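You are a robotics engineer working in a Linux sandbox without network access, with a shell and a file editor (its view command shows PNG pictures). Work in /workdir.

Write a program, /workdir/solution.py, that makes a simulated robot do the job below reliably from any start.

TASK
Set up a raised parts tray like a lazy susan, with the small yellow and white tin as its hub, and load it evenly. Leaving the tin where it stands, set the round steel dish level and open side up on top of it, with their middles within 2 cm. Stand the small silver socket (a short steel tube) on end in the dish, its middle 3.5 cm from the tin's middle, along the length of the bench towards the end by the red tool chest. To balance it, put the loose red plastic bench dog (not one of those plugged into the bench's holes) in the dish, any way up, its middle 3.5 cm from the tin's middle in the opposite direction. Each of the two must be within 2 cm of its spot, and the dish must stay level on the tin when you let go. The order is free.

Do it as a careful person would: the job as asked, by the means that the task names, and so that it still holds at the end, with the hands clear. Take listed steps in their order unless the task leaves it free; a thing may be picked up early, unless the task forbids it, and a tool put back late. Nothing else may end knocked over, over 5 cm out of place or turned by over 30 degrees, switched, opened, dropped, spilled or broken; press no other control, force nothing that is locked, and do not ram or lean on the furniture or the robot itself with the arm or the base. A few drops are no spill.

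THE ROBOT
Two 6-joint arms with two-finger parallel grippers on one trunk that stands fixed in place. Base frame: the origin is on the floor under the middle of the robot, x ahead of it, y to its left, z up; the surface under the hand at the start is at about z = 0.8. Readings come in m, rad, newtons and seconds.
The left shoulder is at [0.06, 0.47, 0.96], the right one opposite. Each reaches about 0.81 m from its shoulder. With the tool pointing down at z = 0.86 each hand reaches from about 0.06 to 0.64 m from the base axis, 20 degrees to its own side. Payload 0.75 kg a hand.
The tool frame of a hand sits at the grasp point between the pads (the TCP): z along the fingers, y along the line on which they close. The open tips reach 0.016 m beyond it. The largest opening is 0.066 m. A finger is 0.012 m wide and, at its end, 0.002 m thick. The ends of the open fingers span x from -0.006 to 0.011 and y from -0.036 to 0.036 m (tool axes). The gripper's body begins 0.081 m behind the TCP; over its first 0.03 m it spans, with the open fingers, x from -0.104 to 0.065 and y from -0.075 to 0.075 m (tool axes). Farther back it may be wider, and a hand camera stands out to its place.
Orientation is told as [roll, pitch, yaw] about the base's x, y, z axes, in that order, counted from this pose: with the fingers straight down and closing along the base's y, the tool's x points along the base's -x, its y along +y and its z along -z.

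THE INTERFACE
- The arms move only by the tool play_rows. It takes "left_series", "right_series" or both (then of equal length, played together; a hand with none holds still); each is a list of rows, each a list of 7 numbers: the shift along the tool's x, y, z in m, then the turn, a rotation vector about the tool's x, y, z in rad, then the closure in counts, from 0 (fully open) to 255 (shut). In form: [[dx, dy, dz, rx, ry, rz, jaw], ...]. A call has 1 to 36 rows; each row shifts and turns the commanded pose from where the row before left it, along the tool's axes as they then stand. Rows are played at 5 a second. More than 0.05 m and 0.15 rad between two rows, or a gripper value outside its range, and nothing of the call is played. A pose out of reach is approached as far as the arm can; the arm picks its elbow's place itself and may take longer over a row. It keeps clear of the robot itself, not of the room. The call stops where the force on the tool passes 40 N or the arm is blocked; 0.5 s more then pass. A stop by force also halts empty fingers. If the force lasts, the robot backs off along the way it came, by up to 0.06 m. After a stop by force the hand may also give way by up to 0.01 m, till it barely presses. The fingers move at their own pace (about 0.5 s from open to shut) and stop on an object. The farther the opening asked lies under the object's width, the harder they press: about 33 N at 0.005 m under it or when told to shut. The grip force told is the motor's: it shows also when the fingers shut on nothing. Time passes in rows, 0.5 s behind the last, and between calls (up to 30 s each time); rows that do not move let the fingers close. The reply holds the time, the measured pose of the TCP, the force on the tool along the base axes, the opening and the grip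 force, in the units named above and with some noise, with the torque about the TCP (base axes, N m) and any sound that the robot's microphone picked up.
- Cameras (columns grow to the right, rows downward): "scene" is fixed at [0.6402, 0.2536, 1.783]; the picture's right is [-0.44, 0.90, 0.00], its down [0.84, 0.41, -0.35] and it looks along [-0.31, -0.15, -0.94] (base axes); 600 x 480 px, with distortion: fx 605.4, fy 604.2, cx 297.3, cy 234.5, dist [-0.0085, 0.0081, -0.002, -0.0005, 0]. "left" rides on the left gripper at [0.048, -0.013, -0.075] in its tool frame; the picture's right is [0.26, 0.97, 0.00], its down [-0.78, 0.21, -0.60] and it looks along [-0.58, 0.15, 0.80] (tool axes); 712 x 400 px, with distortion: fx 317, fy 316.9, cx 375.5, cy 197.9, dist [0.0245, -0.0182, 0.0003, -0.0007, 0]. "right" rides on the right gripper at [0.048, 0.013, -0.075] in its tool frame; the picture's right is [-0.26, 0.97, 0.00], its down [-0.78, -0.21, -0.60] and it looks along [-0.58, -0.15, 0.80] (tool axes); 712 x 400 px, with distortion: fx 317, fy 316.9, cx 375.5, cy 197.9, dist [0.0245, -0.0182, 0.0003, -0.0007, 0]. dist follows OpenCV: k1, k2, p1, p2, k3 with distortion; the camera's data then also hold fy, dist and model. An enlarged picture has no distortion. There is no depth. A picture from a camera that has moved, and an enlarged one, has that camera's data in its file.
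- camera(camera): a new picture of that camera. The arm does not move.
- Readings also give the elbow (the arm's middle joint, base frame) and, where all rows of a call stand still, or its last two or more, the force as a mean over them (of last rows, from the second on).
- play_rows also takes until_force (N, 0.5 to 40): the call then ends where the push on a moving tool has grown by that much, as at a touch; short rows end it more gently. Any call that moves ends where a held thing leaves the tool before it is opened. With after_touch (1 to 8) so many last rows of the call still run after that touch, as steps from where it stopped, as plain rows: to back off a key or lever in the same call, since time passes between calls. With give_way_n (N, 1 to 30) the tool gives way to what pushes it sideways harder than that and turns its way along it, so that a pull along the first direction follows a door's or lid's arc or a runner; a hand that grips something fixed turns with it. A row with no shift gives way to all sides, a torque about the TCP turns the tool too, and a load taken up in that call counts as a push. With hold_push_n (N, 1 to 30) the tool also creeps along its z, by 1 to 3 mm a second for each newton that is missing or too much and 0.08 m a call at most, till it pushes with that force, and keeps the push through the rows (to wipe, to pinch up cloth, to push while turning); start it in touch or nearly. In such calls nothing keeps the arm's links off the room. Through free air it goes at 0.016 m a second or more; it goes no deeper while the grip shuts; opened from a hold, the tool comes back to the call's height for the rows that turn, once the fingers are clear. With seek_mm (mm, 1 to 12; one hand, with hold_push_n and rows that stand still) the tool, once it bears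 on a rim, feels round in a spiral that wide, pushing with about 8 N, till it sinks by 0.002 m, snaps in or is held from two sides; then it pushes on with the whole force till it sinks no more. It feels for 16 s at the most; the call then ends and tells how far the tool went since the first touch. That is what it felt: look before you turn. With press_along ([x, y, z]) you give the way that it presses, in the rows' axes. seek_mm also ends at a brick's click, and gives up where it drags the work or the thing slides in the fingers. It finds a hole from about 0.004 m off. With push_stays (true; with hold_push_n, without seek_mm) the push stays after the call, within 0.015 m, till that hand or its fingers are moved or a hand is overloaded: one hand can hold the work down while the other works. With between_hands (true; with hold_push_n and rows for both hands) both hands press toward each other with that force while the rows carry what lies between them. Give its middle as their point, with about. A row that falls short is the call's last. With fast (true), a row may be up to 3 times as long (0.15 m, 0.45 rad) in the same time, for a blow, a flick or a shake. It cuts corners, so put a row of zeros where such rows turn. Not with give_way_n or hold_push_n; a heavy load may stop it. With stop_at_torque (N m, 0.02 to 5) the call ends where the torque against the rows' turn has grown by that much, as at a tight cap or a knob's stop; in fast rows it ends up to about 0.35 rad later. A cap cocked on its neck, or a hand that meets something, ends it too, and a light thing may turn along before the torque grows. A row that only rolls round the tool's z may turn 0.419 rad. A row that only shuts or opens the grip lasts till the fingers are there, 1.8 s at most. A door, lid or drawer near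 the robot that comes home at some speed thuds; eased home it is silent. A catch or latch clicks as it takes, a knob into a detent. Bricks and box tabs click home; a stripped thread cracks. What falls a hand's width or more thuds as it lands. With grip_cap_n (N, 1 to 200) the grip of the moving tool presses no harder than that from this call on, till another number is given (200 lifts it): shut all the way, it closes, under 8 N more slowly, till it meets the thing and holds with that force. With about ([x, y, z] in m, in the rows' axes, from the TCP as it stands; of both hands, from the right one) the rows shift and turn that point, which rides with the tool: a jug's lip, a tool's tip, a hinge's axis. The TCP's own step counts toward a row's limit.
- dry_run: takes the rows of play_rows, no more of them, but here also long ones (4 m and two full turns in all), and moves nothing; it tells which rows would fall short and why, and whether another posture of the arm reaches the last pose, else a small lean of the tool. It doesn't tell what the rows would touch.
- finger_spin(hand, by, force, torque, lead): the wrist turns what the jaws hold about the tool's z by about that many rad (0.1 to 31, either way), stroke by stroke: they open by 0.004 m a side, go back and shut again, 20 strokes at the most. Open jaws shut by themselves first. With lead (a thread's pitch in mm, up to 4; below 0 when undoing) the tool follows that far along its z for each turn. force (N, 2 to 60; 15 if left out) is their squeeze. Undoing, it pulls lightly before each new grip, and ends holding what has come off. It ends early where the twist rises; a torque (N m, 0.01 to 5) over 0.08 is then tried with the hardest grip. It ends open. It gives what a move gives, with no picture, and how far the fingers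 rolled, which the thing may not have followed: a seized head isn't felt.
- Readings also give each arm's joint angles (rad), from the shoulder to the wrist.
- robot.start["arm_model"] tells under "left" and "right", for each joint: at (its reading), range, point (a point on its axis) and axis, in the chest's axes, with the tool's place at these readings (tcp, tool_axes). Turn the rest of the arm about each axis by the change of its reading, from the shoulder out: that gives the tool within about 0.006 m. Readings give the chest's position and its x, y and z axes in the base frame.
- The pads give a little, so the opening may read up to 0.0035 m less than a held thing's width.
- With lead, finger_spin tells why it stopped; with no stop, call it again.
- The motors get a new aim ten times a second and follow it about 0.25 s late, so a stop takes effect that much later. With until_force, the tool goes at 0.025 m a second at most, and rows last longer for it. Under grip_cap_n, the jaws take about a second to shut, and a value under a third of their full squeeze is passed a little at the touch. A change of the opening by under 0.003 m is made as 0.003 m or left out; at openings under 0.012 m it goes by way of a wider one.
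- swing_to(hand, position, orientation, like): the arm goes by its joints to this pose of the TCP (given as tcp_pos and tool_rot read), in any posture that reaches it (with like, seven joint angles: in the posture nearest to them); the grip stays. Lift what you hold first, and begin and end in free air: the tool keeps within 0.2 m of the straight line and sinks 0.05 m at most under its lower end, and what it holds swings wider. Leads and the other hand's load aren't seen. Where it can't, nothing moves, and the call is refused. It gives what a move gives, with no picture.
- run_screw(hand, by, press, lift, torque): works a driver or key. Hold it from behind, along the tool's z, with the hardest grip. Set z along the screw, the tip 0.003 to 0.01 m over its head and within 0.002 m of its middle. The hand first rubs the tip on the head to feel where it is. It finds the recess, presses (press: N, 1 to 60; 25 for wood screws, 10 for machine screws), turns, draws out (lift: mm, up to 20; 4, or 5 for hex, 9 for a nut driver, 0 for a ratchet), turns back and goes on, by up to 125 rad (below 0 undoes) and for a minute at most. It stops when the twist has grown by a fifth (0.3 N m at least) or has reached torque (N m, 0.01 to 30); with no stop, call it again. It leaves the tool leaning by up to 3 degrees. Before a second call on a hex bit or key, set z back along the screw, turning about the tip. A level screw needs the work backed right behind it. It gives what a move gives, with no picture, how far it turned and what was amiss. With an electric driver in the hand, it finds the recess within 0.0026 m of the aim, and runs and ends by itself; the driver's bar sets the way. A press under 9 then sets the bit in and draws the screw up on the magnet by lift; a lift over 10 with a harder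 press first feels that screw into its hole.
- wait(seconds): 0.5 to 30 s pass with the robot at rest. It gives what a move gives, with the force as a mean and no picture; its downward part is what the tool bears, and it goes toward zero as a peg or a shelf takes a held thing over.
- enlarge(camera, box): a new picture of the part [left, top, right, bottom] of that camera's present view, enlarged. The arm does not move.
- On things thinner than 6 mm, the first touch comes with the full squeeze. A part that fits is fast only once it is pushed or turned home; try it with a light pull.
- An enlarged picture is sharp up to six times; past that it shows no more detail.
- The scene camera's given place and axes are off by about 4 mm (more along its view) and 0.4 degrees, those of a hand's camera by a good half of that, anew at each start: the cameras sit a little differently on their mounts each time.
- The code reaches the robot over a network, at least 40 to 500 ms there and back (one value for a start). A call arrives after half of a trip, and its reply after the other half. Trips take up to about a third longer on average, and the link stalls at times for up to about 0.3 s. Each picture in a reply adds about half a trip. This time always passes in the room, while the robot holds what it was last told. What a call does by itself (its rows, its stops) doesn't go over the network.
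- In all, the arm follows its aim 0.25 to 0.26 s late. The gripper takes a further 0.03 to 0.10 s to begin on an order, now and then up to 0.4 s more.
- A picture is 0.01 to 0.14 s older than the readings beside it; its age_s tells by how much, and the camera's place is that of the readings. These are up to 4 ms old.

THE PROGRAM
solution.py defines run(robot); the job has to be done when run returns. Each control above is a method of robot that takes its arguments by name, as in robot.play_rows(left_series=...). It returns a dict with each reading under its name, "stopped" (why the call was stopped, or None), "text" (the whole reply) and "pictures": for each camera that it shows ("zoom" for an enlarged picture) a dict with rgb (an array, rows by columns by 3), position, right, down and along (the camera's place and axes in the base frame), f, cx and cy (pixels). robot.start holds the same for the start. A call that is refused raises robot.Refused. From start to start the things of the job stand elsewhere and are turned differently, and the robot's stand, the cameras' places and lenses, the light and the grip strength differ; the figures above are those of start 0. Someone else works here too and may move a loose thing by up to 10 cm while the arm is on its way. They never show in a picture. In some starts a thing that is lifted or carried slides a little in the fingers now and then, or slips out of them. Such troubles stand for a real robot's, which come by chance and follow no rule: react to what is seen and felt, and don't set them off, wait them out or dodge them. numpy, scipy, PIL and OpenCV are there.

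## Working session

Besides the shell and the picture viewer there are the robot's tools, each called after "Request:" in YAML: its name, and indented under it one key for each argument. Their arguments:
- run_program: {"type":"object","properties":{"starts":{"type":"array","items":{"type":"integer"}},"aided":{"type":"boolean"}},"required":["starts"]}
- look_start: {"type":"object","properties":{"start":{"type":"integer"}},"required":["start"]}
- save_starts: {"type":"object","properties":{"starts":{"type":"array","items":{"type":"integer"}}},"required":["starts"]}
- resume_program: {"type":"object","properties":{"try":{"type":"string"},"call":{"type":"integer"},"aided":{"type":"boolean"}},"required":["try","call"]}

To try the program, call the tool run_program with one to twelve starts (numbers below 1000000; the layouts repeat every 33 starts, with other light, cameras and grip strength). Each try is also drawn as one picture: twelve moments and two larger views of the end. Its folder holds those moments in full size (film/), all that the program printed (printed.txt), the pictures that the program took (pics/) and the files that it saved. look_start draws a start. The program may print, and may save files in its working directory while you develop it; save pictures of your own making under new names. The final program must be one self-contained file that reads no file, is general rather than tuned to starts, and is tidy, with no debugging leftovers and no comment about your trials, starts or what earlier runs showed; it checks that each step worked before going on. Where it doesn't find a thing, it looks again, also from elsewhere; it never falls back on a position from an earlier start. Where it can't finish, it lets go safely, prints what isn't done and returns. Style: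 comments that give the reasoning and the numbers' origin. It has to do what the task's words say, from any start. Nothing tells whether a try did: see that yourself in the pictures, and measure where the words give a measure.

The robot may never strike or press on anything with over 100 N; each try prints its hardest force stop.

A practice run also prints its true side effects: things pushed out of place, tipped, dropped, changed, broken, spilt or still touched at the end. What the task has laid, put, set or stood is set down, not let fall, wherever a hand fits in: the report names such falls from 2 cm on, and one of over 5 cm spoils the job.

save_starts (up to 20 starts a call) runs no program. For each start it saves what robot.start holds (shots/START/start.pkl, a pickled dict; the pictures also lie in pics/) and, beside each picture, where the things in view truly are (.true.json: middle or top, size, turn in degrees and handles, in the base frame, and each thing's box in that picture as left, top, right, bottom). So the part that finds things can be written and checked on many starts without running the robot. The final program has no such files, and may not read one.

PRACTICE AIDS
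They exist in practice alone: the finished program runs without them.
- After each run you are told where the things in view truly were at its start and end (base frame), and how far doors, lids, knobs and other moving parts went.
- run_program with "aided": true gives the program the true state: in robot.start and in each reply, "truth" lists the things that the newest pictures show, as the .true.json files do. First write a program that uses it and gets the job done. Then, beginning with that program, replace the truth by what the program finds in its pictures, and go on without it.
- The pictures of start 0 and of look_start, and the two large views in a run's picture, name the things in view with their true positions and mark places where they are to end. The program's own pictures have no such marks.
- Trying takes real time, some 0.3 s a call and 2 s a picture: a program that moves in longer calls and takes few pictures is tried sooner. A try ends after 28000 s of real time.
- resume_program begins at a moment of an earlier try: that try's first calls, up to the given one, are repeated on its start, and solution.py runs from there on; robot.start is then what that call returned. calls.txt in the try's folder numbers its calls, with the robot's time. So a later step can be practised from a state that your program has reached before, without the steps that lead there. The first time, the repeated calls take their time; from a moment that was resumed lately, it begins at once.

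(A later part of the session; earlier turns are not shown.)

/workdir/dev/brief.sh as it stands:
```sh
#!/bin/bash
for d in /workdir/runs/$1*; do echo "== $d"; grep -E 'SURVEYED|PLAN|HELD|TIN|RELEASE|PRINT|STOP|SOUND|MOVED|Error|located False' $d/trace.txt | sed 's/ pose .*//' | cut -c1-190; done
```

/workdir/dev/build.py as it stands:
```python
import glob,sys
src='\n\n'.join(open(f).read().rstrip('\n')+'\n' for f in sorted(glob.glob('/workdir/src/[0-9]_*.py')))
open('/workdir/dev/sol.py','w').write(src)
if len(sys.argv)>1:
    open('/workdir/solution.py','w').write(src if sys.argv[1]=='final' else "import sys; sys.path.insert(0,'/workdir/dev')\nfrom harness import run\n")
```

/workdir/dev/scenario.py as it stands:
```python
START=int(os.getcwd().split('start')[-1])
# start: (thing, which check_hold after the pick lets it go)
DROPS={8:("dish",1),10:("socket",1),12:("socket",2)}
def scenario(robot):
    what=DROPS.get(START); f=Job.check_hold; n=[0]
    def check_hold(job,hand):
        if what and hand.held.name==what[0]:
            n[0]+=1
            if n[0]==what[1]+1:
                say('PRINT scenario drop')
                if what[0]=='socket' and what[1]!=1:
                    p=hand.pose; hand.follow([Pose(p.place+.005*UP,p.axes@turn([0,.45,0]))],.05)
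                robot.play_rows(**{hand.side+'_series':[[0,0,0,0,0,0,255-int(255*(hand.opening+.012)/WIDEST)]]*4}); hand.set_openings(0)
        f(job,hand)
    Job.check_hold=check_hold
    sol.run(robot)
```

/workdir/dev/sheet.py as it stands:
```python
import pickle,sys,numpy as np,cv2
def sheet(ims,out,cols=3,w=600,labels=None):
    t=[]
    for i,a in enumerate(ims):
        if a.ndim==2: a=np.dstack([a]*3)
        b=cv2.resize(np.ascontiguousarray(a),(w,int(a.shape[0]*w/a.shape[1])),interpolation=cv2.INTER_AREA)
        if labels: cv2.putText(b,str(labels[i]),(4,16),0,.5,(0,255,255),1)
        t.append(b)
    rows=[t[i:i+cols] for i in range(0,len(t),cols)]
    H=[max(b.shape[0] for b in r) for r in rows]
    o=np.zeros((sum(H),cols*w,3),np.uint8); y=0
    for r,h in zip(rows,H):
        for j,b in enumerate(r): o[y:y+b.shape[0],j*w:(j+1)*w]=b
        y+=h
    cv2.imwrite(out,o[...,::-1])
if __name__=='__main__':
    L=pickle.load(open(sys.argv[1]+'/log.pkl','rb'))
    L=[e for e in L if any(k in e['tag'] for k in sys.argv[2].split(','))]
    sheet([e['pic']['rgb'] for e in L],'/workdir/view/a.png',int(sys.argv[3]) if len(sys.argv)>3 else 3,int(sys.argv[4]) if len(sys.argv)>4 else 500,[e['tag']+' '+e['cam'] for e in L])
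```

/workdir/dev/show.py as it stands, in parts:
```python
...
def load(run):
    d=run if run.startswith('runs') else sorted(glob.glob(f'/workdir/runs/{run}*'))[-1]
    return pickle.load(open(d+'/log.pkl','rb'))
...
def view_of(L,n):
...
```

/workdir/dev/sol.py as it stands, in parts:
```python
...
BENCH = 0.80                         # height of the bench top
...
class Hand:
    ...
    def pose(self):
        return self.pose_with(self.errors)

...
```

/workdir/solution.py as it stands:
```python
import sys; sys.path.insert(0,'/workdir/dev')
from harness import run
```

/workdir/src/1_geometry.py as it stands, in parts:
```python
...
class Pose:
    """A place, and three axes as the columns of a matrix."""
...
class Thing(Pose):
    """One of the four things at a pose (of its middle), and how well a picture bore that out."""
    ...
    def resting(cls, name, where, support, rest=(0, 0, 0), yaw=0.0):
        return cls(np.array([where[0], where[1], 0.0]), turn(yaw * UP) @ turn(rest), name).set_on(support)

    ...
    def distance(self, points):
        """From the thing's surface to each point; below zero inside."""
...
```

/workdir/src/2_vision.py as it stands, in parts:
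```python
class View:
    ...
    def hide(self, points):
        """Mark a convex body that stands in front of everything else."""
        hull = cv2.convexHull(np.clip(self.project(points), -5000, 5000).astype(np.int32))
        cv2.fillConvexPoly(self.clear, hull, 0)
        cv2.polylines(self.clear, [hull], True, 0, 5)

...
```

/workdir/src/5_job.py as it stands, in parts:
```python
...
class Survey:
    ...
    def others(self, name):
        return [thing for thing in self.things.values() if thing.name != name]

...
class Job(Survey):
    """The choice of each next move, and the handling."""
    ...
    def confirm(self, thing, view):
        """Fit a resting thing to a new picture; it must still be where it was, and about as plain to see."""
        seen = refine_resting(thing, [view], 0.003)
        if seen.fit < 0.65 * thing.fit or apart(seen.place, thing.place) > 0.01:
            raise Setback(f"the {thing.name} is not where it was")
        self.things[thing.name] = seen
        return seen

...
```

```bash
cd /workdir && rm dev/scenario.py && ls runs | tail -8 && grep -nE 'p(8[0-9]|9[0-2])\]' runs/018_start10/trace.txt | cut -c1-210 | head -70; cat dev/show.py | head -40
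```

```text
017_start6
017_start74
017_start8
018_start10
018_start12
018_start48
018_start51
018_start8
227:[265.4 c168 p80]  look right located True pose [ 449.7 -695.1  969.5] jump [-0.2  3.2 -2.6] 0.4deg errors [-12.1  -6.8  22.7  58.9  14.9  33.8  10.1   4.5  -1.1]
228:[273.6 c169 p80]  follow right n 34 to [  59.9 -220.  1049.9] err [-1.7  0.   1.3] 0.4deg q [1.64, -0.17, 1.75, -0.07, 1.53, 0.02] sag [0, 0, 0, 0, 0, 0]
229:[274.4 c170 p80] PEER
230:[275.9 c171 p80]  jaw right 66 -> 65.9 force 0.0 shift [ 0.3 -0.3 -0.6]
231:[281.5 c172 p80]  follow right n 24 to [ 450. -370.  970.] err [1.8 1.7 1.3] 0.1deg q [0.26, 0.35, 1.46, -0.06, 1.3, -1.36] sag [0, 0, 0, 0, 0, 0]
232:[281.5 c173 p81]  look right located True pose [ 452.7 -370.3  974. ] jump [ 1.  -1.9  2.7] 0.5deg errors [-13.8 -10.6  21.8  52.3  14.9  34.4  10.4   4.4  -0.2]
233:[287.8 c174 p81]  follow right n 24 to [  59.9 -220.  1049.9] err [-2.6  0.5  0.4] 0.2deg q [1.64, -0.17, 1.76, -0.05, 1.52, 0.02] sag [0, 0, 0, 0, 0, 0]
234:[288.6 c175 p81] PEER
235:[290.4 c176 p81]  jaw left 66 -> 65.9 force 0.0 shift [ 0.3 -0.2 -1. ]
236:[296.0 c177 p81]  follow left n 24 to [450. 370. 970.] err [0.3 0.9 0.8] 0.4deg q [-0.28, 0.39, 1.42, 0.05, 1.34, 1.26] sag [0, 0, 0, 0, 0, 0]
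237:[296.0 c178 p82]  look left located True pose [451.4 370.5 970.8] jump [ 1.2 -0.4  0.1] 0.2deg errors [ 15.  -10.9  -1.9 -53.1   0.7  43.7  -0.5   6.5  -6.2]
238:[302.2 c179 p82]  follow left n 24 to [  59.9  220.  1049.9] err [3.1 0.4 0.9] 0.3deg q [-1.57, -0.13, 1.73, 0.06, 1.55, -0.03] sag [0, 0, 0, 0, 0, 0]
239:[303.2 c180 p82] PEER
240:[304.8 c181 p82]  jaw left 66 -> 65.9 force 0.1 shift [-0.1  0.1 -0.3]
241:[311.4 c182 p82]  follow left n 29 to [450. 300. 970.] err [ 2.  -1.1  1. ] 0.3deg q [-0.44, 0.47, 1.31, 0.05, 1.37, -2.04] sag [0, 0, 0, 0, 0, 0]
242:[311.4 c183 p83]  look left located True pose [451.3 298.6 971.2] jump [-0.7 -0.3  0.2] 0.3deg errors [ 13.5 -10.2  -2.5 -50.7   5.8  42.4  -0.4   6.   -5.8]
243:[318.8 c184 p83]  follow left n 29 to [  59.9  220.  1049.9] err [-0.5 -1.   0.8] 0.2deg q [-1.58, -0.13, 1.73, 0.05, 1.55, -0.04] sag [0, 0, 0, 0, 0, 0]
244:[319.6 c185 p83]   rest dog fit 0.82 at [ 570.4 -159.6  820.5] foot 800.0 lean 0.0 | true d [476.4  19.4 757.5] foot 34 tilt 62
245:[319.6 c185 p83] PEER
246:[321.3 c186 p83]  jaw right 66 -> 65.9 force 0.0 shift [ 0.4 -0.3 -1. ]
247:[325.9 c187 p83]  follow right n 19 to [ 370.4 -159.6  970. ] err [-1.3 -0.   1.2] 0.2deg q [0.81, 0.47, 1.31, -0.05, 1.34, 0.76] sag [0, 0, 0, 0, 0, 0]
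248:[325.9 c188 p84]  look right located True pose [ 368.5 -160.8  970.8] jump [-0.5 -1.1 -0.4] 0.5deg errors [-11.3 -10.   21.   44.3  17.3  39.3   9.7   3.8  -0.5]
249:[331.2 c189 p84]  follow right n 19 to [  59.9 -220.  1049.9] err [0.6 0.2 2.5] 0.3deg q [1.62, -0.17, 1.75, -0.04, 1.52, -0.0] sag [0, 0, 0, 0, 0, 0]
250:[332.0 c190 p84]   rest dog fit 0.40 at [ 570.4 -162.3  820.5] foot 800.0 lean 0.0 | true d [476.4  16.7 757.5] foot 34 tilt 62
251:[332.0 c190 p84]   rest dog fit 0.18 at [ 298.8 -211.7  813.5] foot 800.0 lean 90.0 | true d [204.8 -32.7 750.5] foot 34 tilt 62
252:[332.0 c190 p84]   rest dog fit 0.12 at [572.8   2.1 820.5] foot 800.0 lean 0.0 | true d [478.8 181.1 757.5] foot 34 tilt 62
253:[332.0 c190 p84]   rest dog fit 0.12 at [ 692.7 -328.9  813.5] foot 800.0 lean 90.0 | true d [ 598.7 -149.9  750.5] foot 34 tilt 62
254:[332.0 c190 p84]   rest dog fit 0.40 at [ 277.3 -229.1  820.5] foot 800.0 lean 0.0 | true d [183.3 -50.1 757.5] foot 34 tilt 62
255:[332.0 c190 p84]   rest dog fit 0.41 at [ 277.7 -235.6  820.5] foot 800.0 lean 0.0 | true d [183.7 -56.6 757.5] foot 34 tilt 62
256:[332.0 c190 p84]   rest dog fit 0.45 at [479.5 631.6 822. ] foot 800.0 lean 90.0 | true d [385.5 810.6 759. ] foot 34 tilt 62
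257:[332.0 c190 p84]   rest dog fit 0.54 at [482.6 662.9 822. ] foot 800.0 lean 90.0 | true d [388.6 841.9 759. ] foot 34 tilt 62
258:[332.0 c191 p85]   rest socket fit 0.99 at [361.1 -10.8 814. ] foot 800.0 lean 0.0 | true d [1.1 4.2 0. ] foot 800 tilt 0
259:[332.0 c191 p85] SURVEYED dish 0.82 [-1.6  0.5  0. ] tin 0.84 [-0.6 -0.2  0. ] socket 0.99 [-0.4  0.1  0. ]
260:[332.0 c191 p85] PLAN socket right cost 1.11 spot [440. -80. 800.] tilt 15 width 0.018
261:[332.0 c191 p85] PICK
262:[337.8 c192 p85]  jaw right 66 -> 65.9 force 0.0 shift [-0.1 -0.2 -0.9]
263:[343.4 c193 p85]  follow right n 24 to [380.9 -30.6 906.9] err [-2.   0.2 -0.7] 0.4deg q [0.87, 0.88, 0.87, 0.22, 1.35, 1.54] sag [0, 0, 0, 0, 0, 0]
264:[343.4 c194 p86]  look right located True pose [378.1 -31.7 906.5] jump [-0.8 -1.4  0.2] 0.3deg errors [-12.5 -10.1  19.6  46.8  23.2  34.9   9.3   3.1  -0.9]
265:[343.4 c194 p86]   rest socket fit 0.89 at [361.6 -10.8 814. ] foot 800.0 lean 0.0 | true d [1.6 4.2 0. ] foot 800 tilt 0
266:[343.4 c194 p86]   fit socket fit 0.83 at [361.7 -10.7 814. ] foot 800.0 lean 0.0 | true d [1.7 4.3 0. ] foot 800 tilt 0 moved [0.1 0.1 0. ] 0.0
267:[345.6 c195 p86]  jaw right 42 -> 42.0 force 0.1 shift [ 0.7 -0.  -0.4]
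268:[347.2 c196 p86]  follow right n 4 to [376.  -25.  877.9] err [-0.8 -0.  -2.7] 0.3deg q [0.88, 0.92, 0.9, 0.23, 1.28, 1.55] sag [0, 0, 0, 0, 0, 0]
269:[347.2 c197 p87]  look right located True pose [375.5 -25.1 875.6] jump [ 0.2 -0.1  0.4] 0.1deg errors [-13.  -10.6  19.9  47.7  22.   33.2   9.3   2.9  -0.8]
270:[347.2 c197 p87]   fit socket fit 0.87 at [361.3 -10.4 814. ] foot 800.0 lean 0.0 | true d [1.3 4.6 0. ] foot 800 tilt 0 moved [-0.4  0.3  0. ] 0.0
271:[349.2 c198 p87]  follow right n 1 to [370.1 -19.2 849. ] err [ 0.5 -2.  -2.5] 0.5deg q [0.89, 0.96, 0.93, 0.23, 1.21, 1.54] sag [2, -2, 0, 1, -2, 0]
272:[350.2 c199 p87]  follow right n 1 to [370.1 -19.2 849. ] err [0.3 0.  3. ] 0.5deg q [0.9, 0.95, 0.94, 0.23, 1.2, 1.54] sag [1, 3, 0, 2, 1, 0]
273:[351.1 c200 p87]  follow right n 1 to [370.1 -19.2 849. ] err [-1.4  1.1 -0.8] 0.2deg q [0.9, 0.96, 0.93, 0.23, 1.21, 1.54] sag [1, 2, 0, 2, 1, 0]
274:[351.1 c201 p88]  look right located True pose [368.6 -18.3 847.9] jump [-0.2 -0.2 -0.2] 0.1deg errors [-12.8 -10.6  21.3  47.5  19.1  34.3   9.    2.6  -0.5]
275:[351.1 c201 p88]   fit socket fit 0.99 at [361.1 -10.2 814. ] foot 800.0 lean 0.0 | true d [1.1 4.8 0. ] foot 800 tilt 0 moved [-0.2  0.2  0. ] 0.0
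276:[353.1 c202 p88]  follow right n 1 to [364.5 -13.5 820. ] err [-1.7  0.1 -2.3] 0.3deg q [0.91, 1.0, 0.95, 0.23, 1.14, 1.54] sag [-1, 0, -1, 4, 3, -1]
277:[354.1 c203 p88]  follow right n 1 to [364.5 -13.5 820. ] err [2.1 2.4 4. ] 0.3deg q [0.91, 1.0, 0.93, 0.24, 1.16, 1.54] sag [0, -2, 11, 3, -5, -1]
278:[355.1 c204 p88]  follow right n 1 to [364.5 -13.5 820. ] err [1.3 1.1 2.2] 0.7deg q [0.91, 1.0, 0.95, 0.24, 1.14, 1.53] sag [0, 1, 9, 3, 0, -1]
279:[355.1 c205 p89]  look right located True pose [365.7 -12.2 822.1] jump [-0.1  0.3 -0. ] 0.1deg errors [-12.1 -10.5  20.8  46.3  19.3  33.4   9.1   2.8  -0.6]
280:[355.1 c205 p89]   fit socket fit 0.60 at [361.7 -10.7 814. ] foot 800.0 lean 0.0 | true d [1.7 4.3 0. ] foot 800 tilt 0 moved [ 0.5 -0.5  0. ] 0.0
281:[355.1 c205 p89] PRINT Setback: the socket is not where it was.
282:[357.8 c206 p89]  follow right n 3 to [376.5 -23.9 880. ] err [-0.3 -0.6  1.5] 0.5deg q [0.88, 0.91, 0.9, 0.23, 1.28, 1.54] sag [-1, 2, 12, 6, -5, 0]
283:[363.3 c207 p89]  follow right n 24 to [  59.9 -220.  1049.9] err [-0.4  0.1 -3. ] 0.3deg q [1.62, -0.16, 1.77, -0.04, 1.51, 0.0] sag [-1, 2, 12, 6, -5, 0]
284:[364.1 c209 p90]   fit dish fit 0.82 at [518.8 201.5 821. ] foot 800.0 lean 0.0 | true d [-0.2  4.5  0. ] foot 800 tilt 0 moved [-0.1 -0.2  0. ] 0.0
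285:[364.1 c209 p90]   rest dish fit 0.83 at [518.8 201.7 821. ] foot 800.0 lean 0.0 | true d [-0.2  4.7  0. ] foot 800 tilt 0
286:[364.1 c210 p91]   fit tin fit 0.84 at [324.9  21.  836. ] foot 800.0 lean 0.0 | true d [0.9 4.  0. ] foot 800 tilt 0 moved [0. 0. 0.] 0.0
287:[364.1 c210 p91]   rest tin fit 0.84 at [324.9  21.  836. ] foot 800.0 lean 0.0 | true d [0.9 4.  0. ] foot 800 tilt 0
"""show.py RUN n,n,a-b [cols] [width]: the logged pictures with the fits drawn in."""
import sys; sys.path.insert(0,'/workdir/dev')
from sol import *
import pickle,glob
from sheet import sheet
def load(run):
    d=run if run.startswith('runs') else sorted(glob.glob(f'/workdir/runs/{run}*'))[-1]
    return pickle.load(open(d+'/log.pkl','rb'))
def picture(e): return dict(e['pic'],rgb=cv2.imdecode(e['pic']['rgb'],1))
def draw(im,v,th,col=(0,255,0)):
    if th.name=='dish': L=[ring(DISH_RADIUS,DISH_HEIGHT/2-.0005,90),ring(FLOOR_RADIUS,FLOOR_HEIGHT-DISH_HEIGHT/2,90)]
    elif th.name=='tin': L=[ring(TIN_RADIUS,TIN_HEIGHT/2,60),ring(STICKER_RADIUS,STICKER_HEIGHT-TIN_HEIGHT/2)]
    elif th.name=='socket': L=[ring(SOCKET_RADIUS,h*SOCKET_HEIGHT/2) for h in(1,-1)]
    else: L=[]
    P=[v.project(th.to_world(l)) for l in L] or [cv2.convexHull(v.project(th.to_world(p)).astype(np.float32)) for p in PARTS['dog']]
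    for p in P: cv2.polylines(im,[np.clip(p*16,-1e6,1e6).astype(np.int32)],True,col,1,16,4)
def numbers(a): return [n for part in a.split(',') for n in (range(int(part.split('-')[0]),int(part.split('-')[-1])+1))]
def view_of(L,n):
    e=[e for e in L if e['kind']=='pic' and e['n']==n][0]; v=View(picture(e))
    k=[k for k in L if k['kind']=='look' and k['n']==n]
    if k:
        k=k[0]; v.pose=Pose(*k['mount'])
        for f in(1,-1):
            for part in finger_hulls(k['opening'],f): v.hide(part)
        v.pose=Pose(*k['pose']).carry(Pose(*k['mount']))
    return v,e,k
if __name__=='__main__':
    L=load(sys.argv[1]); ims=[];lab=[]
    for n in numbers(sys.argv[2]):
        e=[e for e in L if e['kind']=='pic' and e['n']==n]
        if not e: continue
        v=View(picture(e[0])); im=np.uint8(255*(v.rgb/255)**.75); t=str(n)
        for f in [f for f in L if f['kind']=='fit' and f['n']==n][-3:]:
            draw(im,v.seen_from(Pose(*f['cam'])),Thing(f['place'],f['axes'],f['name'])); t+=f" {f['name']} {f['fit']:.2f}"
        ims.append(im); lab.append(t)
    sheet(ims,'/workdir/view/a.png',int(sys.argv[3]) if len(sys.argv)>3 else 3,int(sys.argv[4]) if len(sys.argv)>4 else 500,lab)
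```

```bash
cd /workdir && python dev/show.py runs/018_start10 87-89 3 600
```

```text
(no output)
```

View /workdir/view/a.png

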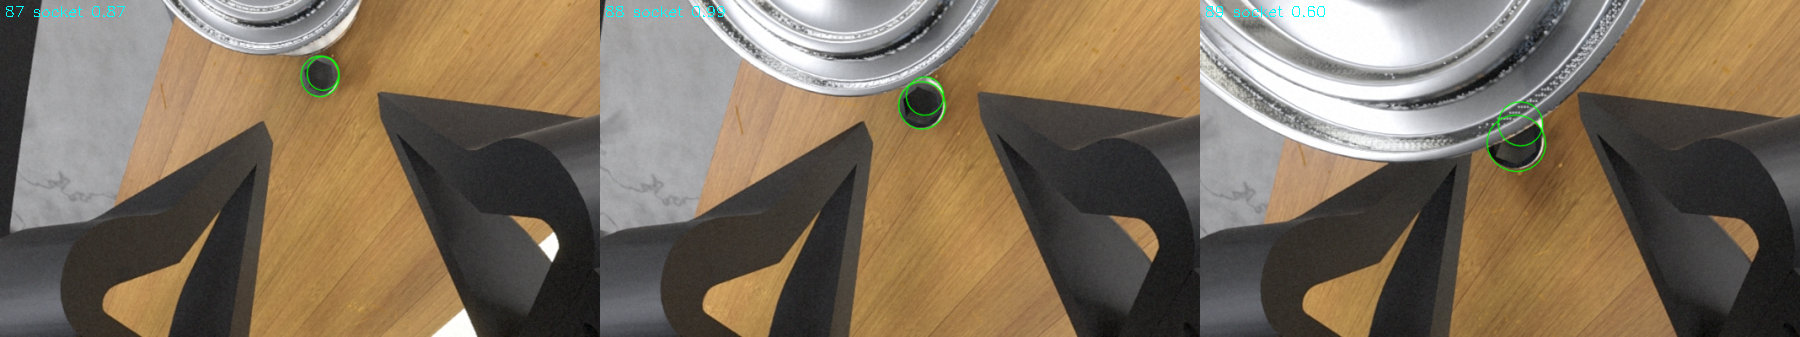

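```bash
cd /workdir && python - <<'E'
p='src/5_job.py'; s=open(p).read()
s=s.replace('''        """Fit a resting thing to a new picture; it must still be where it was, and about as plain to see."""
        seen = refine_resting''','''        """Fit a resting thing to a new picture; it must still be where it was, and about as plain to see."""
        sight_lines = np.linspace(view.pose.place, thing.points, 40)[:-2]
        for other in self.others(thing.name):
            if not thing.is_raised and other.distance(sight_lines).min() < 0.001:
                view.hide(other.points)
        seen = refine_resting''')
open(p,'w').write(s)
E
python dev/build.py stub
cat > dev/t_conf.py <<'E'
import sys; sys.path.insert(0,'/workdir/dev')
from show import *
L=load('runs/018_start10')
for n in (87,88,89):
    v,e,k=view_of(L,n); f=[f for f in L if f['kind']=='fit' and f['n']==n][-1]; v.pose=Pose(*f['cam'])
    th=Thing(f['place'],f['axes'],'socket',0.99)
    J=Job.__new__(Job); J.things={'tin':Thing.resting('tin',[.3249,.021],BENCH),'socket':th}
    s=J.confirm(th,v); print(n,s.fit,s.place)
E
python dev/t_conf.py
```

```text
87 0.8745296769629266 [ 0.36136866 -0.01030159  0.814     ]
88 1.0030053901988303 [ 0.3611366 -0.0102084  0.814    ]
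89 0.9730031596662778 [ 0.36118885 -0.01000537  0.814     ]
```

Request:
run_program:
  starts: [13,14,36,69,114]
  aided: true

```text
start 13: the program ran to its end; ended at 318 s after 201 calls; force stops 0; side effects: none; picture: runs/019_start13/film.png
truly, at the start (base frame, m): steel parts dish middle [0.435, 0.267, 0.821], turned 12.0 degrees; small wax polish tin middle [0.487, 0.038, 0.836], turned -90.0 degrees; thirteen millimetre socket middle [0.546, -0.171, 0.814], turned 38.0 degrees; bench dog middle [0.481, -0.298, 0.82], turned 24.0 degrees; left vice crank middle [0.403, 0.049, 0.739], turned to 0.0 degrees (shut -144.0, open 4680.0)
truly, at the end (base frame, m): steel parts dish middle [0.488, 0.036, 0.893], turned -66.0 degrees; small wax polish tin middle [0.487, 0.038, 0.836], turned -90.0 degrees; thirteen millimetre socket middle [0.487, 0.075, 0.9], turned 64.0 degrees; bench dog middle [0.486, 0.003, 0.906], turned -15.0 degrees
truly, parts that move: left vice crank turns from -144 (shut) to 4680 (open) degrees: 0 at the start, 0 to 0 on the way, 0 at the end; vice jaw slides from -2 (shut) to 65 (open) mm: 0 at the start, 0 to 0 on the way, 0 at the end; right vice crank turns from -144 (shut) to 4680 (open) degrees: 0 at the start, 0 to 0 on the way, 0 at the end
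Setback: the right arm was stopped: stopped in row 6 (right hand): the held thing left the tool; the commanded pose is now the measured one.
The dish is on the tin, with the socket and the dog at their spots.
sim 315s real 318s cpu 55s pics 79

start 14: the program ran to its end; ended at 233 s after 162 calls; force stops 0; side effects: none; picture: runs/019_start14/film.png
truly, at the start (base frame, m): steel parts dish middle [0.387, 0.185, 0.821], turned -3.0 degrees; small wax polish tin middle [0.389, 0.026, 0.836], turned -90.0 degrees; thirteen millimetre socket middle [0.46, -0.267, 0.814], turned 35.0 degrees; bench dog middle [0.431, -0.097, 0.82], turned 176.0 degrees; left vice crank middle [0.353, -0.101, 0.739], turned to 0.0 degrees (shut -144.0, open 4680.0); marker cap middle [0.605, 0.115, 0.81], turned 5.0 degrees; marker pen middle [0.6, 0.166, 0.809], turned 5.0 degrees
truly, at the end (base frame, m): steel parts dish middle [0.39, 0.026, 0.893], turned -45.0 degrees; small wax polish tin middle [0.389, 0.026, 0.836], turned -90.0 degrees; thirteen millimetre socket middle [0.393, 0.065, 0.9], turned 18.0 degrees; bench dog middle [0.388, -0.011, 0.906], turned 180.0 degrees; left vice crank middle [0.353, -0.101, 0.739], turned to 0.0 degrees (shut -144.0, open 4680.0)
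truly, parts that move: left vice crank turns from -144 (shut) to 4680 (open) degrees: 0 at the start, 0 to 0 on the way, 0 at the end; vice jaw slides from -2 (shut) to 65 (open) mm: 0 at the start, 0 to 0 on the way, 0 at the end
The dish is on the tin, with the socket and the dog at their spots.
sim 231s real 251s cpu 44s pics 62

start 36: the program ran to its end; ended at 321 s after 222 calls; force stops 0; side effects: none; picture: runs/019_start36/film.png
truly, at the start (base frame, m): steel parts dish middle [0.37, 0.351, 0.821], turned 87.0 degrees; small wax polish tin middle [0.338, 0.083, 0.836], turned -90.0 degrees; thirteen millimetre socket middle [0.52, -0.081, 0.814], turned -7.0 degrees; bench dog middle [0.337, 0.004, 0.82], turned -66.0 degrees; left vice crank middle [0.353, -0.001, 0.739], turned to 0.0 degrees (shut -144.0, open 4680.0); sanding block middle [0.625, 0.405, 0.815], turned -82.0 degrees; marker pen middle [0.6, 0.266, 0.809], turned 5.0 degrees; marker cap middle [0.605, 0.215, 0.81], turned 5.0 degrees; sponge middle [0.78, 0.415, 0.816]; rusty steel plate middle [0.785, 0.312, 0.803], turned -2.0 degrees
truly, at the end (base frame, m): steel parts dish middle [0.481, 0.22, 0.821], turned 53.0 degrees; small wax polish tin middle [0.336, 0.085, 0.836], turned -92.0 degrees; thirteen millimetre socket middle [0.52, -0.081, 0.814], turned -7.0 degrees; bench dog middle [0.362, 0.013, 0.813], turned -34.0 degrees
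truly, parts that move: left vice crank turns from -144 (shut) to 4680 (open) degrees: 0 at the start, 0 to 0 on the way, 0 at the end; vice jaw slides from -2 (shut) to 65 (open) mm: 0 at the start, 0 to 0 on the way, 0 at the end; right vice crank turns from -144 (shut) to 4680 (open) degrees: 0 at the start, 0 to 0 on the way, 0 at the end
Setback: the right arm was stopped: stopped in row 1 (right hand): the held thing left the tool; the commanded pose is now the measured one.
Setback: the left arm was stopped: stopped in row 6 (left hand): the held thing left the tool; the commanded pose is now the measured one.
Setback: the left arm was stopped: stopped in row 10 (left hand): the held thing left the tool; the commanded pose is now the measured one.
Setback: no hand can make the next move.
Setback: no hand can make the next move.
Not done: the dish and the socket and the dog.
sim 311s real 352s cpu 78s pics 112

start 69: the program ran to its end; ended at 234 s after 163 calls; force stops 0; side effects: none; picture: runs/019_start69/film.png
truly, at the start (base frame, m): steel parts dish middle [0.37, 0.351, 0.821], turned 87.0 degrees; small wax polish tin middle [0.338, 0.083, 0.836], turned -90.0 degrees; thirteen millimetre socket middle [0.52, -0.081, 0.814], turned -7.0 degrees; bench dog middle [0.337, 0.004, 0.82], turned -66.0 degrees; marker pen middle [0.6, 0.266, 0.809], turned 5.0 degrees; sanding block middle [0.625, 0.405, 0.815], turned -82.0 degrees; marker cap middle [0.605, 0.215, 0.81], turned 5.0 degrees; left vice crank middle [0.353, -0.001, 0.739], turned to 0.0 degrees (shut -144.0, open 4680.0)
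truly, at the end (base frame, m): steel parts dish middle [0.337, 0.083, 0.893], turned 45.0 degrees; small wax polish tin middle [0.338, 0.082, 0.836], turned -89.0 degrees; thirteen millimetre socket middle [0.339, 0.119, 0.9], turned 2.0 degrees; bench dog middle [0.339, 0.048, 0.906], turned -105.0 degrees
truly, parts that move: left vice crank turns from -144 (shut) to 4680 (open) degrees: 0 at the start, 0 to 0 on the way, 0 at the end; vice jaw slides from -2 (shut) to 65 (open) mm: 0 at the start, 0 to 0 on the way, 0 at the end
The dish is on the tin, with the socket and the dog at their spots.
sim 232s real 264s cpu 47s pics 63

start 114: the program ran to its end; ended at 216 s after 127 calls; force stops 0; side effects: none; picture: runs/019_start114/film.png
truly, at the start (base frame, m): steel parts dish middle [0.478, 0.032, 0.821], turned 178.0 degrees; small wax polish tin middle [0.442, -0.155, 0.836], turned -90.0 degrees; thirteen millimetre socket middle [0.53, -0.255, 0.814], turned 31.0 degrees; bench dog middle [0.288, -0.41, 0.82], turned 102.0 degrees; sanding block middle [0.625, 0.355, 0.815], turned -82.0 degrees; right vice crank middle [0.353, -0.682, 0.739], turned to 0.0 degrees (shut -144.0, open 4680.0); vice jaw middle [0.676, -0.367, 0.789], slid to 0.0 (shut -0.002, open 0.065)
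truly, at the end (base frame, m): steel parts dish middle [0.446, -0.155, 0.893], turned 167.0 degrees; small wax polish tin middle [0.443, -0.155, 0.836], turned -90.0 degrees; thirteen millimetre socket middle [0.444, -0.119, 0.9], turned 45.0 degrees; bench dog middle [0.441, -0.19, 0.906], turned 104.0 degrees
truly, parts that move: right vice crank turns from -144 (shut) to 4680 (open) degrees: 0 at the start, 0 to 0 on the way, 0 at the end; vice jaw slides from -2 (shut) to 65 (open) mm: 0 at the start, 0 to 0 on the way, 0 at the end; left vice crank turns from -144 (shut) to 4680 (open) degrees: 0 at the start, 0 to 0 on the way, 0 at the end
The dish is on the tin, with the socket and the dog at their spots.
sim 213s real 222s cpu 35s pics 50
```

```bash
cd /workdir && dev/brief.sh 019_start36 | head -70; dev/brief.sh 019_start13 | head -40
```

```text
== /workdir/runs/019_start36
[  4.7 c14 p12] SURVEYED dish 0.70 [ 0.6 -1.9  0. ] tin 0.70 [0. 0. 0.] dog 0.99 [ 6.3 -4.2  0.5] socket 1.10 [-0.7  0.6  0. ]
[  4.7 c14 p12] PLAN dog right cost 0.74 spot [400. -60. 800.] tilt 10 width 0.027
[ 31.3 c27 p17]   HELD dog [ 2.4 -0.5 17.2] lean 2 width 27.0 | true [ 4.3  1.2 14.5] err [-1.9 -1.7  2.7] tilt 0 foot 0.822
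[ 33.5 c29 p18]   HELD dog [13.2  4.4 43.8] lean 25 width 12.6 | true [17.6  5.5 70.9] err [ -4.5  -1.1 -27.1] tilt 8 foot 0.815
[ 35.4 c30 p18] STOPPED stopped in row 1 (right hand): the held thing left the tool; the commanded
[ 35.4 c30 p18] PRINT Setback: the right arm was stopped: stopped in row 1 (right hand): the held thing left the tool; the commanded
[ 42.9 c37 p22] SURVEYED dish 0.71 [ 0.4 -2.1  0. ] tin 0.71 [-0.1 -0.3  0. ] dog 0.93 [0.2 0.4 0.5] socket 1.10 [-0.7  0.6  0. ]
[ 42.9 c37 p22] PLAN dish left cost 0.91 spot [337.1  83.7 872. ] tilt 20 width 0.002
[ 64.0 c51 p28]   HELD dish [ 2.  61.1 37.7] lean 2 width 2.2 | true [ 4.3 62.2 36.6] err [-2.4 -1.1  1.1] tilt 0 foot 0.819
[ 68.2 c52 p28] STOPPED stopped in row 6 (left hand): the held thing left the tool; the commanded
[ 68.2 c52 p28] PRINT Setback: the left arm was stopped: stopped in row 6 (left hand): the held thing left the tool; the commanded
[ 74.9 c59 p32] SURVEYED dish 0.70 [ 1.  -1.3  0. ] tin 0.71 [-0.1 -0.3  0. ] dog 0.93 [0.1 0.4 0.5] socket 1.10 [-0.7  0.6  0. ]
[ 74.9 c59 p32] PLAN dish left cost 0.91 spot [337.1  83.7 872. ] tilt 20 width 0.002
[ 96.3 c73 p38]   HELD dish [ 9.5 60.5 34.6] lean 1 width 2.2 | true [10.6 62.  35.9] err [-1.1 -1.5 -1.3] tilt 1 foot 0.818
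[101.2 c74 p38] STOPPED stopped in row 10 (left hand): the held thing left the tool; the commanded
[101.2 c74 p38] PRINT Setback: the left arm was stopped: stopped in row 10 (left hand): the held thing left the tool; the commanded
[106.0 c89 p51] SURVEYED dish 0.73 [ 0.8 -0.8  0. ] tin 0.72 [-0.2  0.   0. ] dog 0.93 [0.1 0.4 0.5] socket 1.10 [-0.7  0.6  0. ]
[106.0 c89 p51] PLAN dish left cost 0.90 spot [336.9  83.9 872. ] tilt 20 width 0.002
[130.3 c103 p57]   HELD dish [ -1.9 -60.4  36.6] lean 3 width 2.2 | true [ -0.9 -59.6  35.5] err [-1.  -0.7  1.1] tilt 2 foot 0.816
[133.8 c106 p59]   HELD dish [ -1.6 -60.4  38.6] lean 4 width 2.2 | true [ -0.9 -59.9  36.4] err [-0.7 -0.5  2.1] tilt 2 foot 0.903
[138.3 c110 p62]   HELD dish [ -1.2 -60.5  36.4] lean 0 width 2.2 | true [ -0.7 -60.8  35.5] err [-0.5  0.3  0.8] tilt 2 foot 0.916
[151.8 c121 p63] RELEASE dish foot over support -1.7
[240.6 c162 p80] SURVEYED tin 0.72 [-0.2  0.   0. ] dish 0.66 [1.1 0.1 0. ] socket 1.10 [-0.7  0.6  0. ]
[255.0 c167 p81] TIN moved [0. 0. 0.] fit 0.72 err [-0.2  0.   0. ]
[255.0 c167 p81] PLAN dish left cost 0.86 spot [480. 220. 800.] tilt 20 width 0.002
[275.6 c178 p85] MOVED steel parts dish [0.338, 0.082, 0.893] -> [0.334, 0.086, 0.894] tilt 2 since pic 85
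[276.7 c181 p87]   HELD dish [  6.7 -61.1  36. ] lean 1 width 3.3 | true [  6.9 -61.4  33.4] err [-0.2  0.3  2.6] tilt 2 foot 0.889
[280.2 c184 p89]   HELD dish [  7.2 -61.3  34.7] lean 1 width 3.3 | true [  7.4 -60.8  34.2] err [-0.2 -0.5  0.5] tilt 2 foot 0.921
[285.6 c187 p91]   HELD dish [  7.1 -61.8  34.8] lean 2 width 3.3 | true [  7.4 -60.1  34.6] err [-0.3 -1.6  0.2] tilt 4 foot 0.84
[297.4 c197 p92] RELEASE dish foot over support -0.8
[310.9 c214 p104] SURVEYED dish 0.74 [-0.  -1.2  0. ] tin 0.72 [ 0.2 -0.2  0. ] dog 0.95 [0.1 0.4 0.5] socket 1.10 [-0.7  0.6  0. ]
[310.9 c214 p104] PRINT Setback: no hand can make the next move.
[310.9 c218 p108] SURVEYED dish 0.74 [-0.1 -1.5  0. ] tin 0.71 [ 0.3 -0.2  0. ] dog 0.95 [0.  0.4 0.5] socket 1.10 [-0.7  0.6  0. ]
[310.9 c218 p108] PRINT Setback: no hand can make the next move.
[310.9 c222 p112] SURVEYED dish 0.73 [-0.1 -1.5  0. ] tin 0.71 [ 0.3 -0.2  0. ] dog 0.95 [0.1 0.3 0.5] socket 1.10 [-0.7  0.6  0. ]
[310.9 c222 p112] PRINT Not done: the dish and the socket and the dog.
== /workdir/runs/019_start13
[  3.7 c14 p12] SURVEYED dish 0.84 [0.1 0.5 0. ] tin 0.80 [0. 0. 0.] dog 0.96 [-0.2  0.4  0.5] socket 1.08 [-0.1  0.6  0. ]
[  3.7 c14 p12] PLAN socket right cost 0.60 spot [360. -60. 800.] tilt 10 width 0.018
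[ 34.0 c27 p17]   HELD socket [ 6.1 -0.   7.8] lean 0 width 17.4 | true [ 6.4  0.6 10.4] err [-0.3 -0.6 -2.6] tilt 0 foot 0.819
[ 37.2 c28 p17] STOPPED stopped in row 6 (right hand): the held thing left the tool; the commanded
[ 37.2 c28 p17] PRINT Setback: the right arm was stopped: stopped in row 6 (right hand): the held thing left the tool; the commanded
[ 45.6 c44 p30] SURVEYED dish 0.84 [0.3 0.5 0. ] tin 0.80 [-0.3  0.2  0. ] dog 0.96 [-0.1  0.4  0.5] socket 0.92 [-0. -0.  0.]
[ 45.6 c44 p30] PLAN dish left cost 0.92 spot [483.9  40.8 872. ] tilt 20 width 0.002
[ 77.8 c62 p36]   HELD dish [ 3.7 61.8 39.4] lean 1 width 3.8 | true [ 3.5 61.  39.6] err [ 0.2  0.8 -0.2] tilt 1 foot 0.812
[ 82.3 c65 p38]   HELD dish [ 3.  61.3 39.6] lean 1 width 3.8 | true [ 2.6 60.6 39.9] err [ 0.4  0.7 -0.3] tilt 2 foot 0.899
[ 87.2 c69 p41]   HELD dish [ 2.8 61.3 40.3] lean 1 width 3.8 | true [ 3.2 61.  41.4] err [-0.4  0.3 -1.1] tilt 1 foot 0.911
[100.3 c79 p42] RELEASE dish foot over support -0.7
[109.8 c86 p45] SURVEYED tin 0.80 [-0.3  0.2  0. ] dish 0.82 [-0.3  0.   0. ] dog 0.96 [-0.2  0.4  0.5] socket 0.93 [-0.1  0.1  0. ]
[127.0 c91 p46] TIN moved [0. 0. 0.] fit 0.80 err [-0.3  0.2  0. ]
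[127.0 c91 p46] PLAN socket right cost 9.75 spot [360. -60. 800.] tilt 10 width 0.018
[150.5 c104 p51]   HELD socket [ 4.2  0.  12.9] lean 90 width 18.3 | true [ 4.4  0.7 12.6] err [-0.2 -0.6  0.3] tilt 93 foot 0.823
[152.6 c106 p52]   HELD socket [ 4.2  0.  12.9] lean 90 width 18.3 | true [ 4.2 -0.1 13. ] err [ 0.   0.1 -0.1] tilt 93 foot 0.835
[162.4 c109 p53]   HELD socket [ 4.2  0.  12.9] lean 90 width 18.3 | true [ 3.7 -0.  13. ] err [ 0.5  0.  -0.1] tilt 93 foot 0.82
[175.4 c120 p54] RELEASE socket foot over support -4.1
[189.6 c128 p57] SURVEYED tin 0.80 [-0.3  0.2  0. ] dish 0.81 [-0.3  0.   0. ] dog 0.96 [-0.2  0.4  0.5] socket 0.90 [0.8 0.9 1. ]
[189.6 c128 p57] PLAN socket right cost 4.82 spot [483.9  75.8 886. ] tilt 36 width 0.018
[213.5 c141 p62]   HELD socket [ 2.4 -0.  14.2] lean 90 width 18.3 | true [ 2.1  0.1 14.2] err [ 0.3 -0.1 -0. ] tilt 90 foot 0.815
[221.9 c143 p63]   HELD socket [ 2.4 -0.  14.2] lean 19 width 18.3 | true [ 2.   0.2 15.4] err [ 0.4 -0.2 -1.2] tilt 19 foot 0.931
[225.6 c145 p64]   HELD socket [ 2.4 -0.  14.2] lean 1 width 18.3 | true [ 1.9  0.1 15.4] err [ 0.5 -0.1 -1.2] tilt 3 foot 0.905
[239.2 c157 p65] RELEASE socket foot over support 0.4
[253.2 c165 p68] SURVEYED tin 0.80 [-0.3  0.2  0. ] dish 0.81 [-0.3  0.1  0. ] dog 0.96 [-0.2  0.4  0.5] socket 0.69 [-0.2  0.3  0. ]
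[253.2 c165 p68] PLAN dog right cost 2.24 spot [483.9   5.8 886. ] tilt 30 width 0.044
[279.6 c178 p73]   HELD dog [-3.8 -0.  15.2] lean 2 width 44.1 | true [-3.2  0.8 13.4] err [-0.6 -0.8  1.7] tilt 0 foot 0.822
[283.4 c180 p74]   HELD dog [-3.7 -0.3 15.2] lean 1 width 44.1 | true [-3.3  0.3 13. ] err [-0.4 -0.5  2.2] tilt 1 foot 0.868
[288.1 c182 p75]   HELD dog [-3.3  0.2 15.3] lean 2 width 44.1 | true [-3.5 -0.3 13.4] err [0.1 0.4 1.8] tilt 2 foot 0.922
[302.5 c194 p76] RELEASE dog foot over support -0.4
[315.4 c201 p79] SURVEYED tin 0.80 [-0.3  0.2  0. ] dish 0.76 [-0.2  0.2  0. ] dog 1.00 [0.2 0.2 0.5] socket 0.69 [-0.9  0.2  0. ]
[315.4 c201 p79] PRINT The dish is on the tin, with the socket and the dog at their spots.
```

View /workdir/runs/019_start36/film.png

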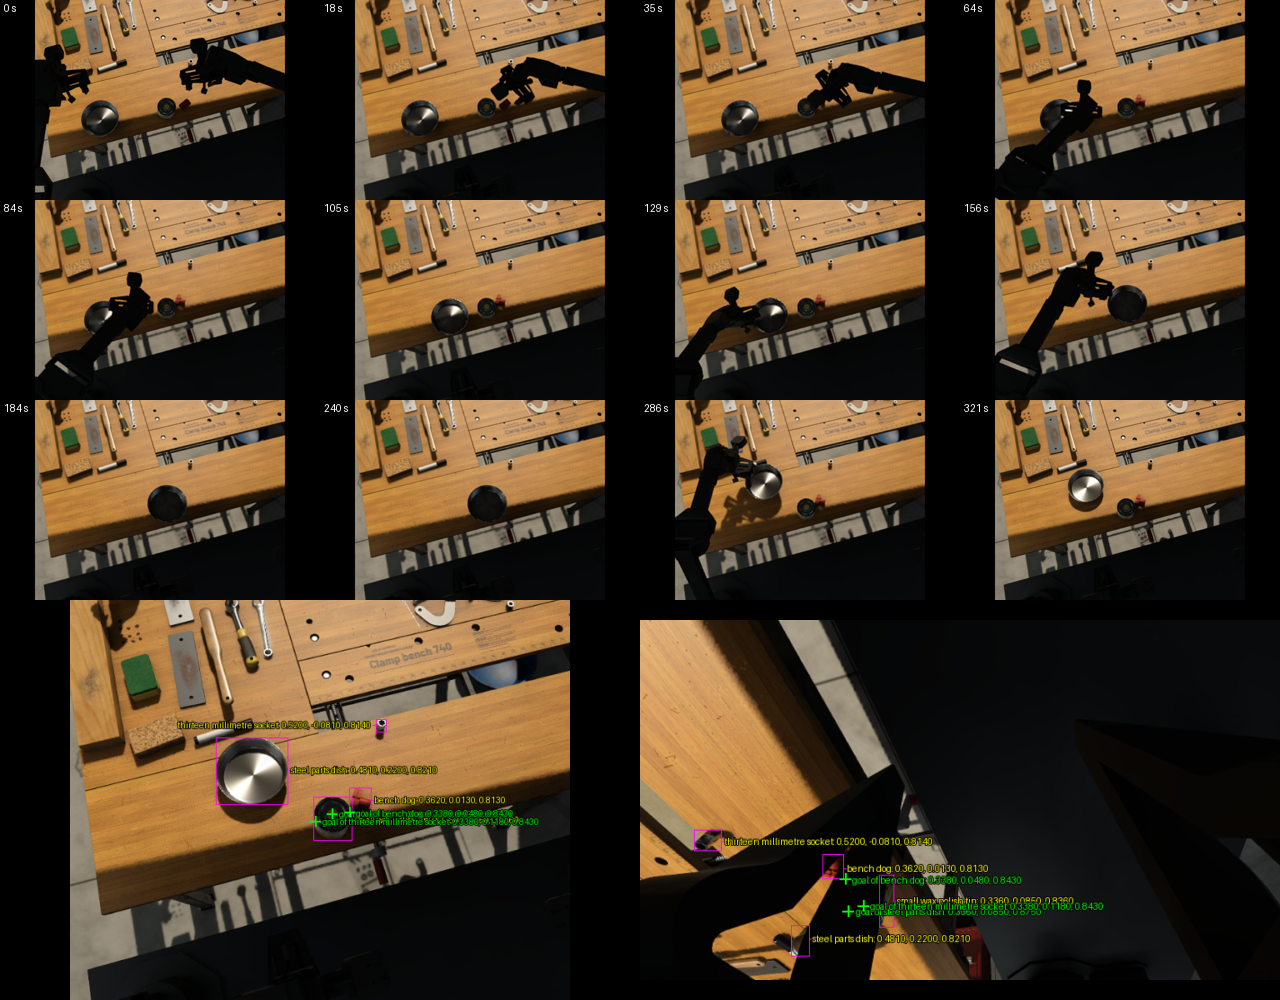

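```bash
cd /workdir && grep -E 'jaw' runs/019_start36/trace.txt | grep -E ' 0 ->' | cut -c1-120; grep -hE 'jaw .* 0 ->' runs/019_start{13,14,69,114}/trace.txt | cut -c1-90 | head -14; cat dev/t_plan.py dev/t_lying.py
```

```text
[ 30.1 c25 p16]  jaw right 0 -> 27.0 force 31.2 shift [ 0.2 -0.1 -0.3]
[ 62.7 c48 p26]  jaw left 0 -> 2.2 force 30.8 shift [0.4 0.4 0.1]
[ 95.2 c70 p36]  jaw left 0 -> 2.2 force 30.8 shift [ 1.4  0.4 -0.1]
[129.1 c100 p55]  jaw left 0 -> 2.6 force 31.1 shift [-0.2 -1.   0. ]
[275.6 c178 p85]  jaw left 0 -> 3.3 force 31.0 shift [-0.8 -0.8 -1.5]
[ 32.7 c25 p16]  jaw right 0 -> 17.4 force 33.4 shift [1.  0.5 0.6]
[ 76.3 c59 p34]  jaw left 0 -> 3.8 force 32.7 shift [0.8 0.6 1.1]
[149.0 c102 p50]  jaw right 0 -> 18.3 force 31.4 shift [ 0.2 -0.1  0.4]
[212.0 c139 p61]  jaw right 0 -> 18.3 force 31.1 shift [ 1.4 -1.   0.2]
[278.1 c176 p72]  jaw right 0 -> 44.1 force 33.2 shift [ 0.8 -0.3  0.3]
[ 35.7 c25 p16]  jaw right 0 -> 17.3 force 31.3 shift [ 0.4 -0.3 -0.4]
[ 84.4 c61 p28]  jaw left 0 -> 3.6 force 32.2 shift [-0.1  0.5 -0.7]
[150.5 c104 p44]  jaw right 0 -> 14.8 force 32.0 shift [ 0.1 -0.3 -0.4]
[202.7 c139 p55]  jaw right 0 -> 44.1 force 32.4 shift [0.1 0.1 0.1]
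[ 31.1 c26 p17]  jaw right 0 -> 27.0 force 32.5 shift [ 0.3  0.5 -0.6]
[ 81.4 c62 p29]  jaw left 0 -> 2.5 force 33.7 shift [0.8 0.2 0.1]
[149.4 c106 p45]  jaw right 0 -> 15.8 force 32.5 shift [-0.7 -0.5 -1.5]
[202.0 c140 p56]  jaw right 0 -> 27.0 force 33.1 shift [ 0.4  0.5 -0.1]
[ 37.8 c26 p16]  jaw right 0 -> 2.6 force 32.8 shift [ 1.3 -0.1 -0.4]
import sys; sys.path.insert(0,'/workdir/dev')
from sol import *
import pickle,json,time
np.set_printoptions(precision=2,suppress=True,linewidth=160)
N=dict(dish='steel parts dish',tin='small wax polish tin',socket='thirteen millimetre socket',dog='bench dog')
class Fake:
    def __init__(s,start): s.start=start
def desc(h,t): return f't{np.degrees(np.arccos(min(1,-t.axes[2,2]))):2.0f} s{h.strain([t])[0]:.1f}'
def setup(i):
    s=pickle.load(open(f'shots/{i}/start.pkl','rb')); T={}
    for c in('left','right','scene'): T.update({t['name']:t for t in json.load(open(f'shots/{i}/pics/000_{c}.true.json'))['things']})
    job=Job(Fake(s)); job.things={k:Thing.resting(k,T[n]['centre'],BENCH,yaw=np.radians(T[n]['yaw'])) for k,n in N.items() if n in T}
    job.grain.known[int((.28-.15)/.0005):int((.535-.15)/.0005)]=True
    for h in job.hands:
        inward=-np.sign(h.shoulder[1]); h.joints=h.angles([Pose(h.shoulder+[0,.25*inward,.09],attitude(inward*np.pi/2))])[0]
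    return job
def play(job):
    o='';t0=time.time()
    for _ in range(10):
        if not job.left_to_do(): break
        try: p=job.next_plan()
        except Setback as e: o+=f' | {e}'; break
        k=p.thing.name; held=p.grasp.tool.relative(p.thing)
        tool,_=best_set_down(p.hand,p.grasp.tool.shifted(.02*UP),held,p.spot,job.others(k),p.grasp.width)
        o+=f' | {k} {p.hand.side[0]} {p.cost:.1f} {desc(p.hand,p.grasp.tool)}>{desc(p.hand,tool)}'+(f' HALT {p.spot[:2]}' if p.spot[2]==BENCH else '')
        job.things[k]=tool.carry(held)
    return o+f' {time.time()-t0:.0f}s'
if __name__=='__main__':
    for i in map(int,sys.argv[1:]): print(f'{i:2d}',play(setup(i)),flush=True)
import sys; sys.path.insert(0,'/workdir/dev')
from t_plan import *
rng=np.random.default_rng(int(sys.argv[1]))
for i in map(int,sys.argv[2:]):
  for where in('bench','dish'):
    job=setup(i); d=job.things['dish']=job.raised_dish(); yaw=rng.random()*6.28
    if where=='bench':
        while True:
            p=d.place+rng.uniform(-.25,.25,3)
            if .3<p[0]<.52 and apart(p,d.place)>.12 and p[1]<d.place[1] and apart(p,job.things['dog'].place)>.06: break
        z=BENCH
    else: a=rng.random()*6.28; p=d.place+rng.uniform(.01,.045)*np.array([np.cos(a),np.sin(a),0]); z=d.foot+FLOOR_HEIGHT
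    job.things['socket']=Thing.resting('socket',p,z,RESTS['socket'][1],yaw); o=play(job)
    print(i,where,'OK' if not job.left_to_do() else 'FAIL',o,flush=True)
```

```bash
cd /workdir && python dev/show.py runs/019_start36 17,18,21,28,38,101 3 520
```

```text
(no output)
```

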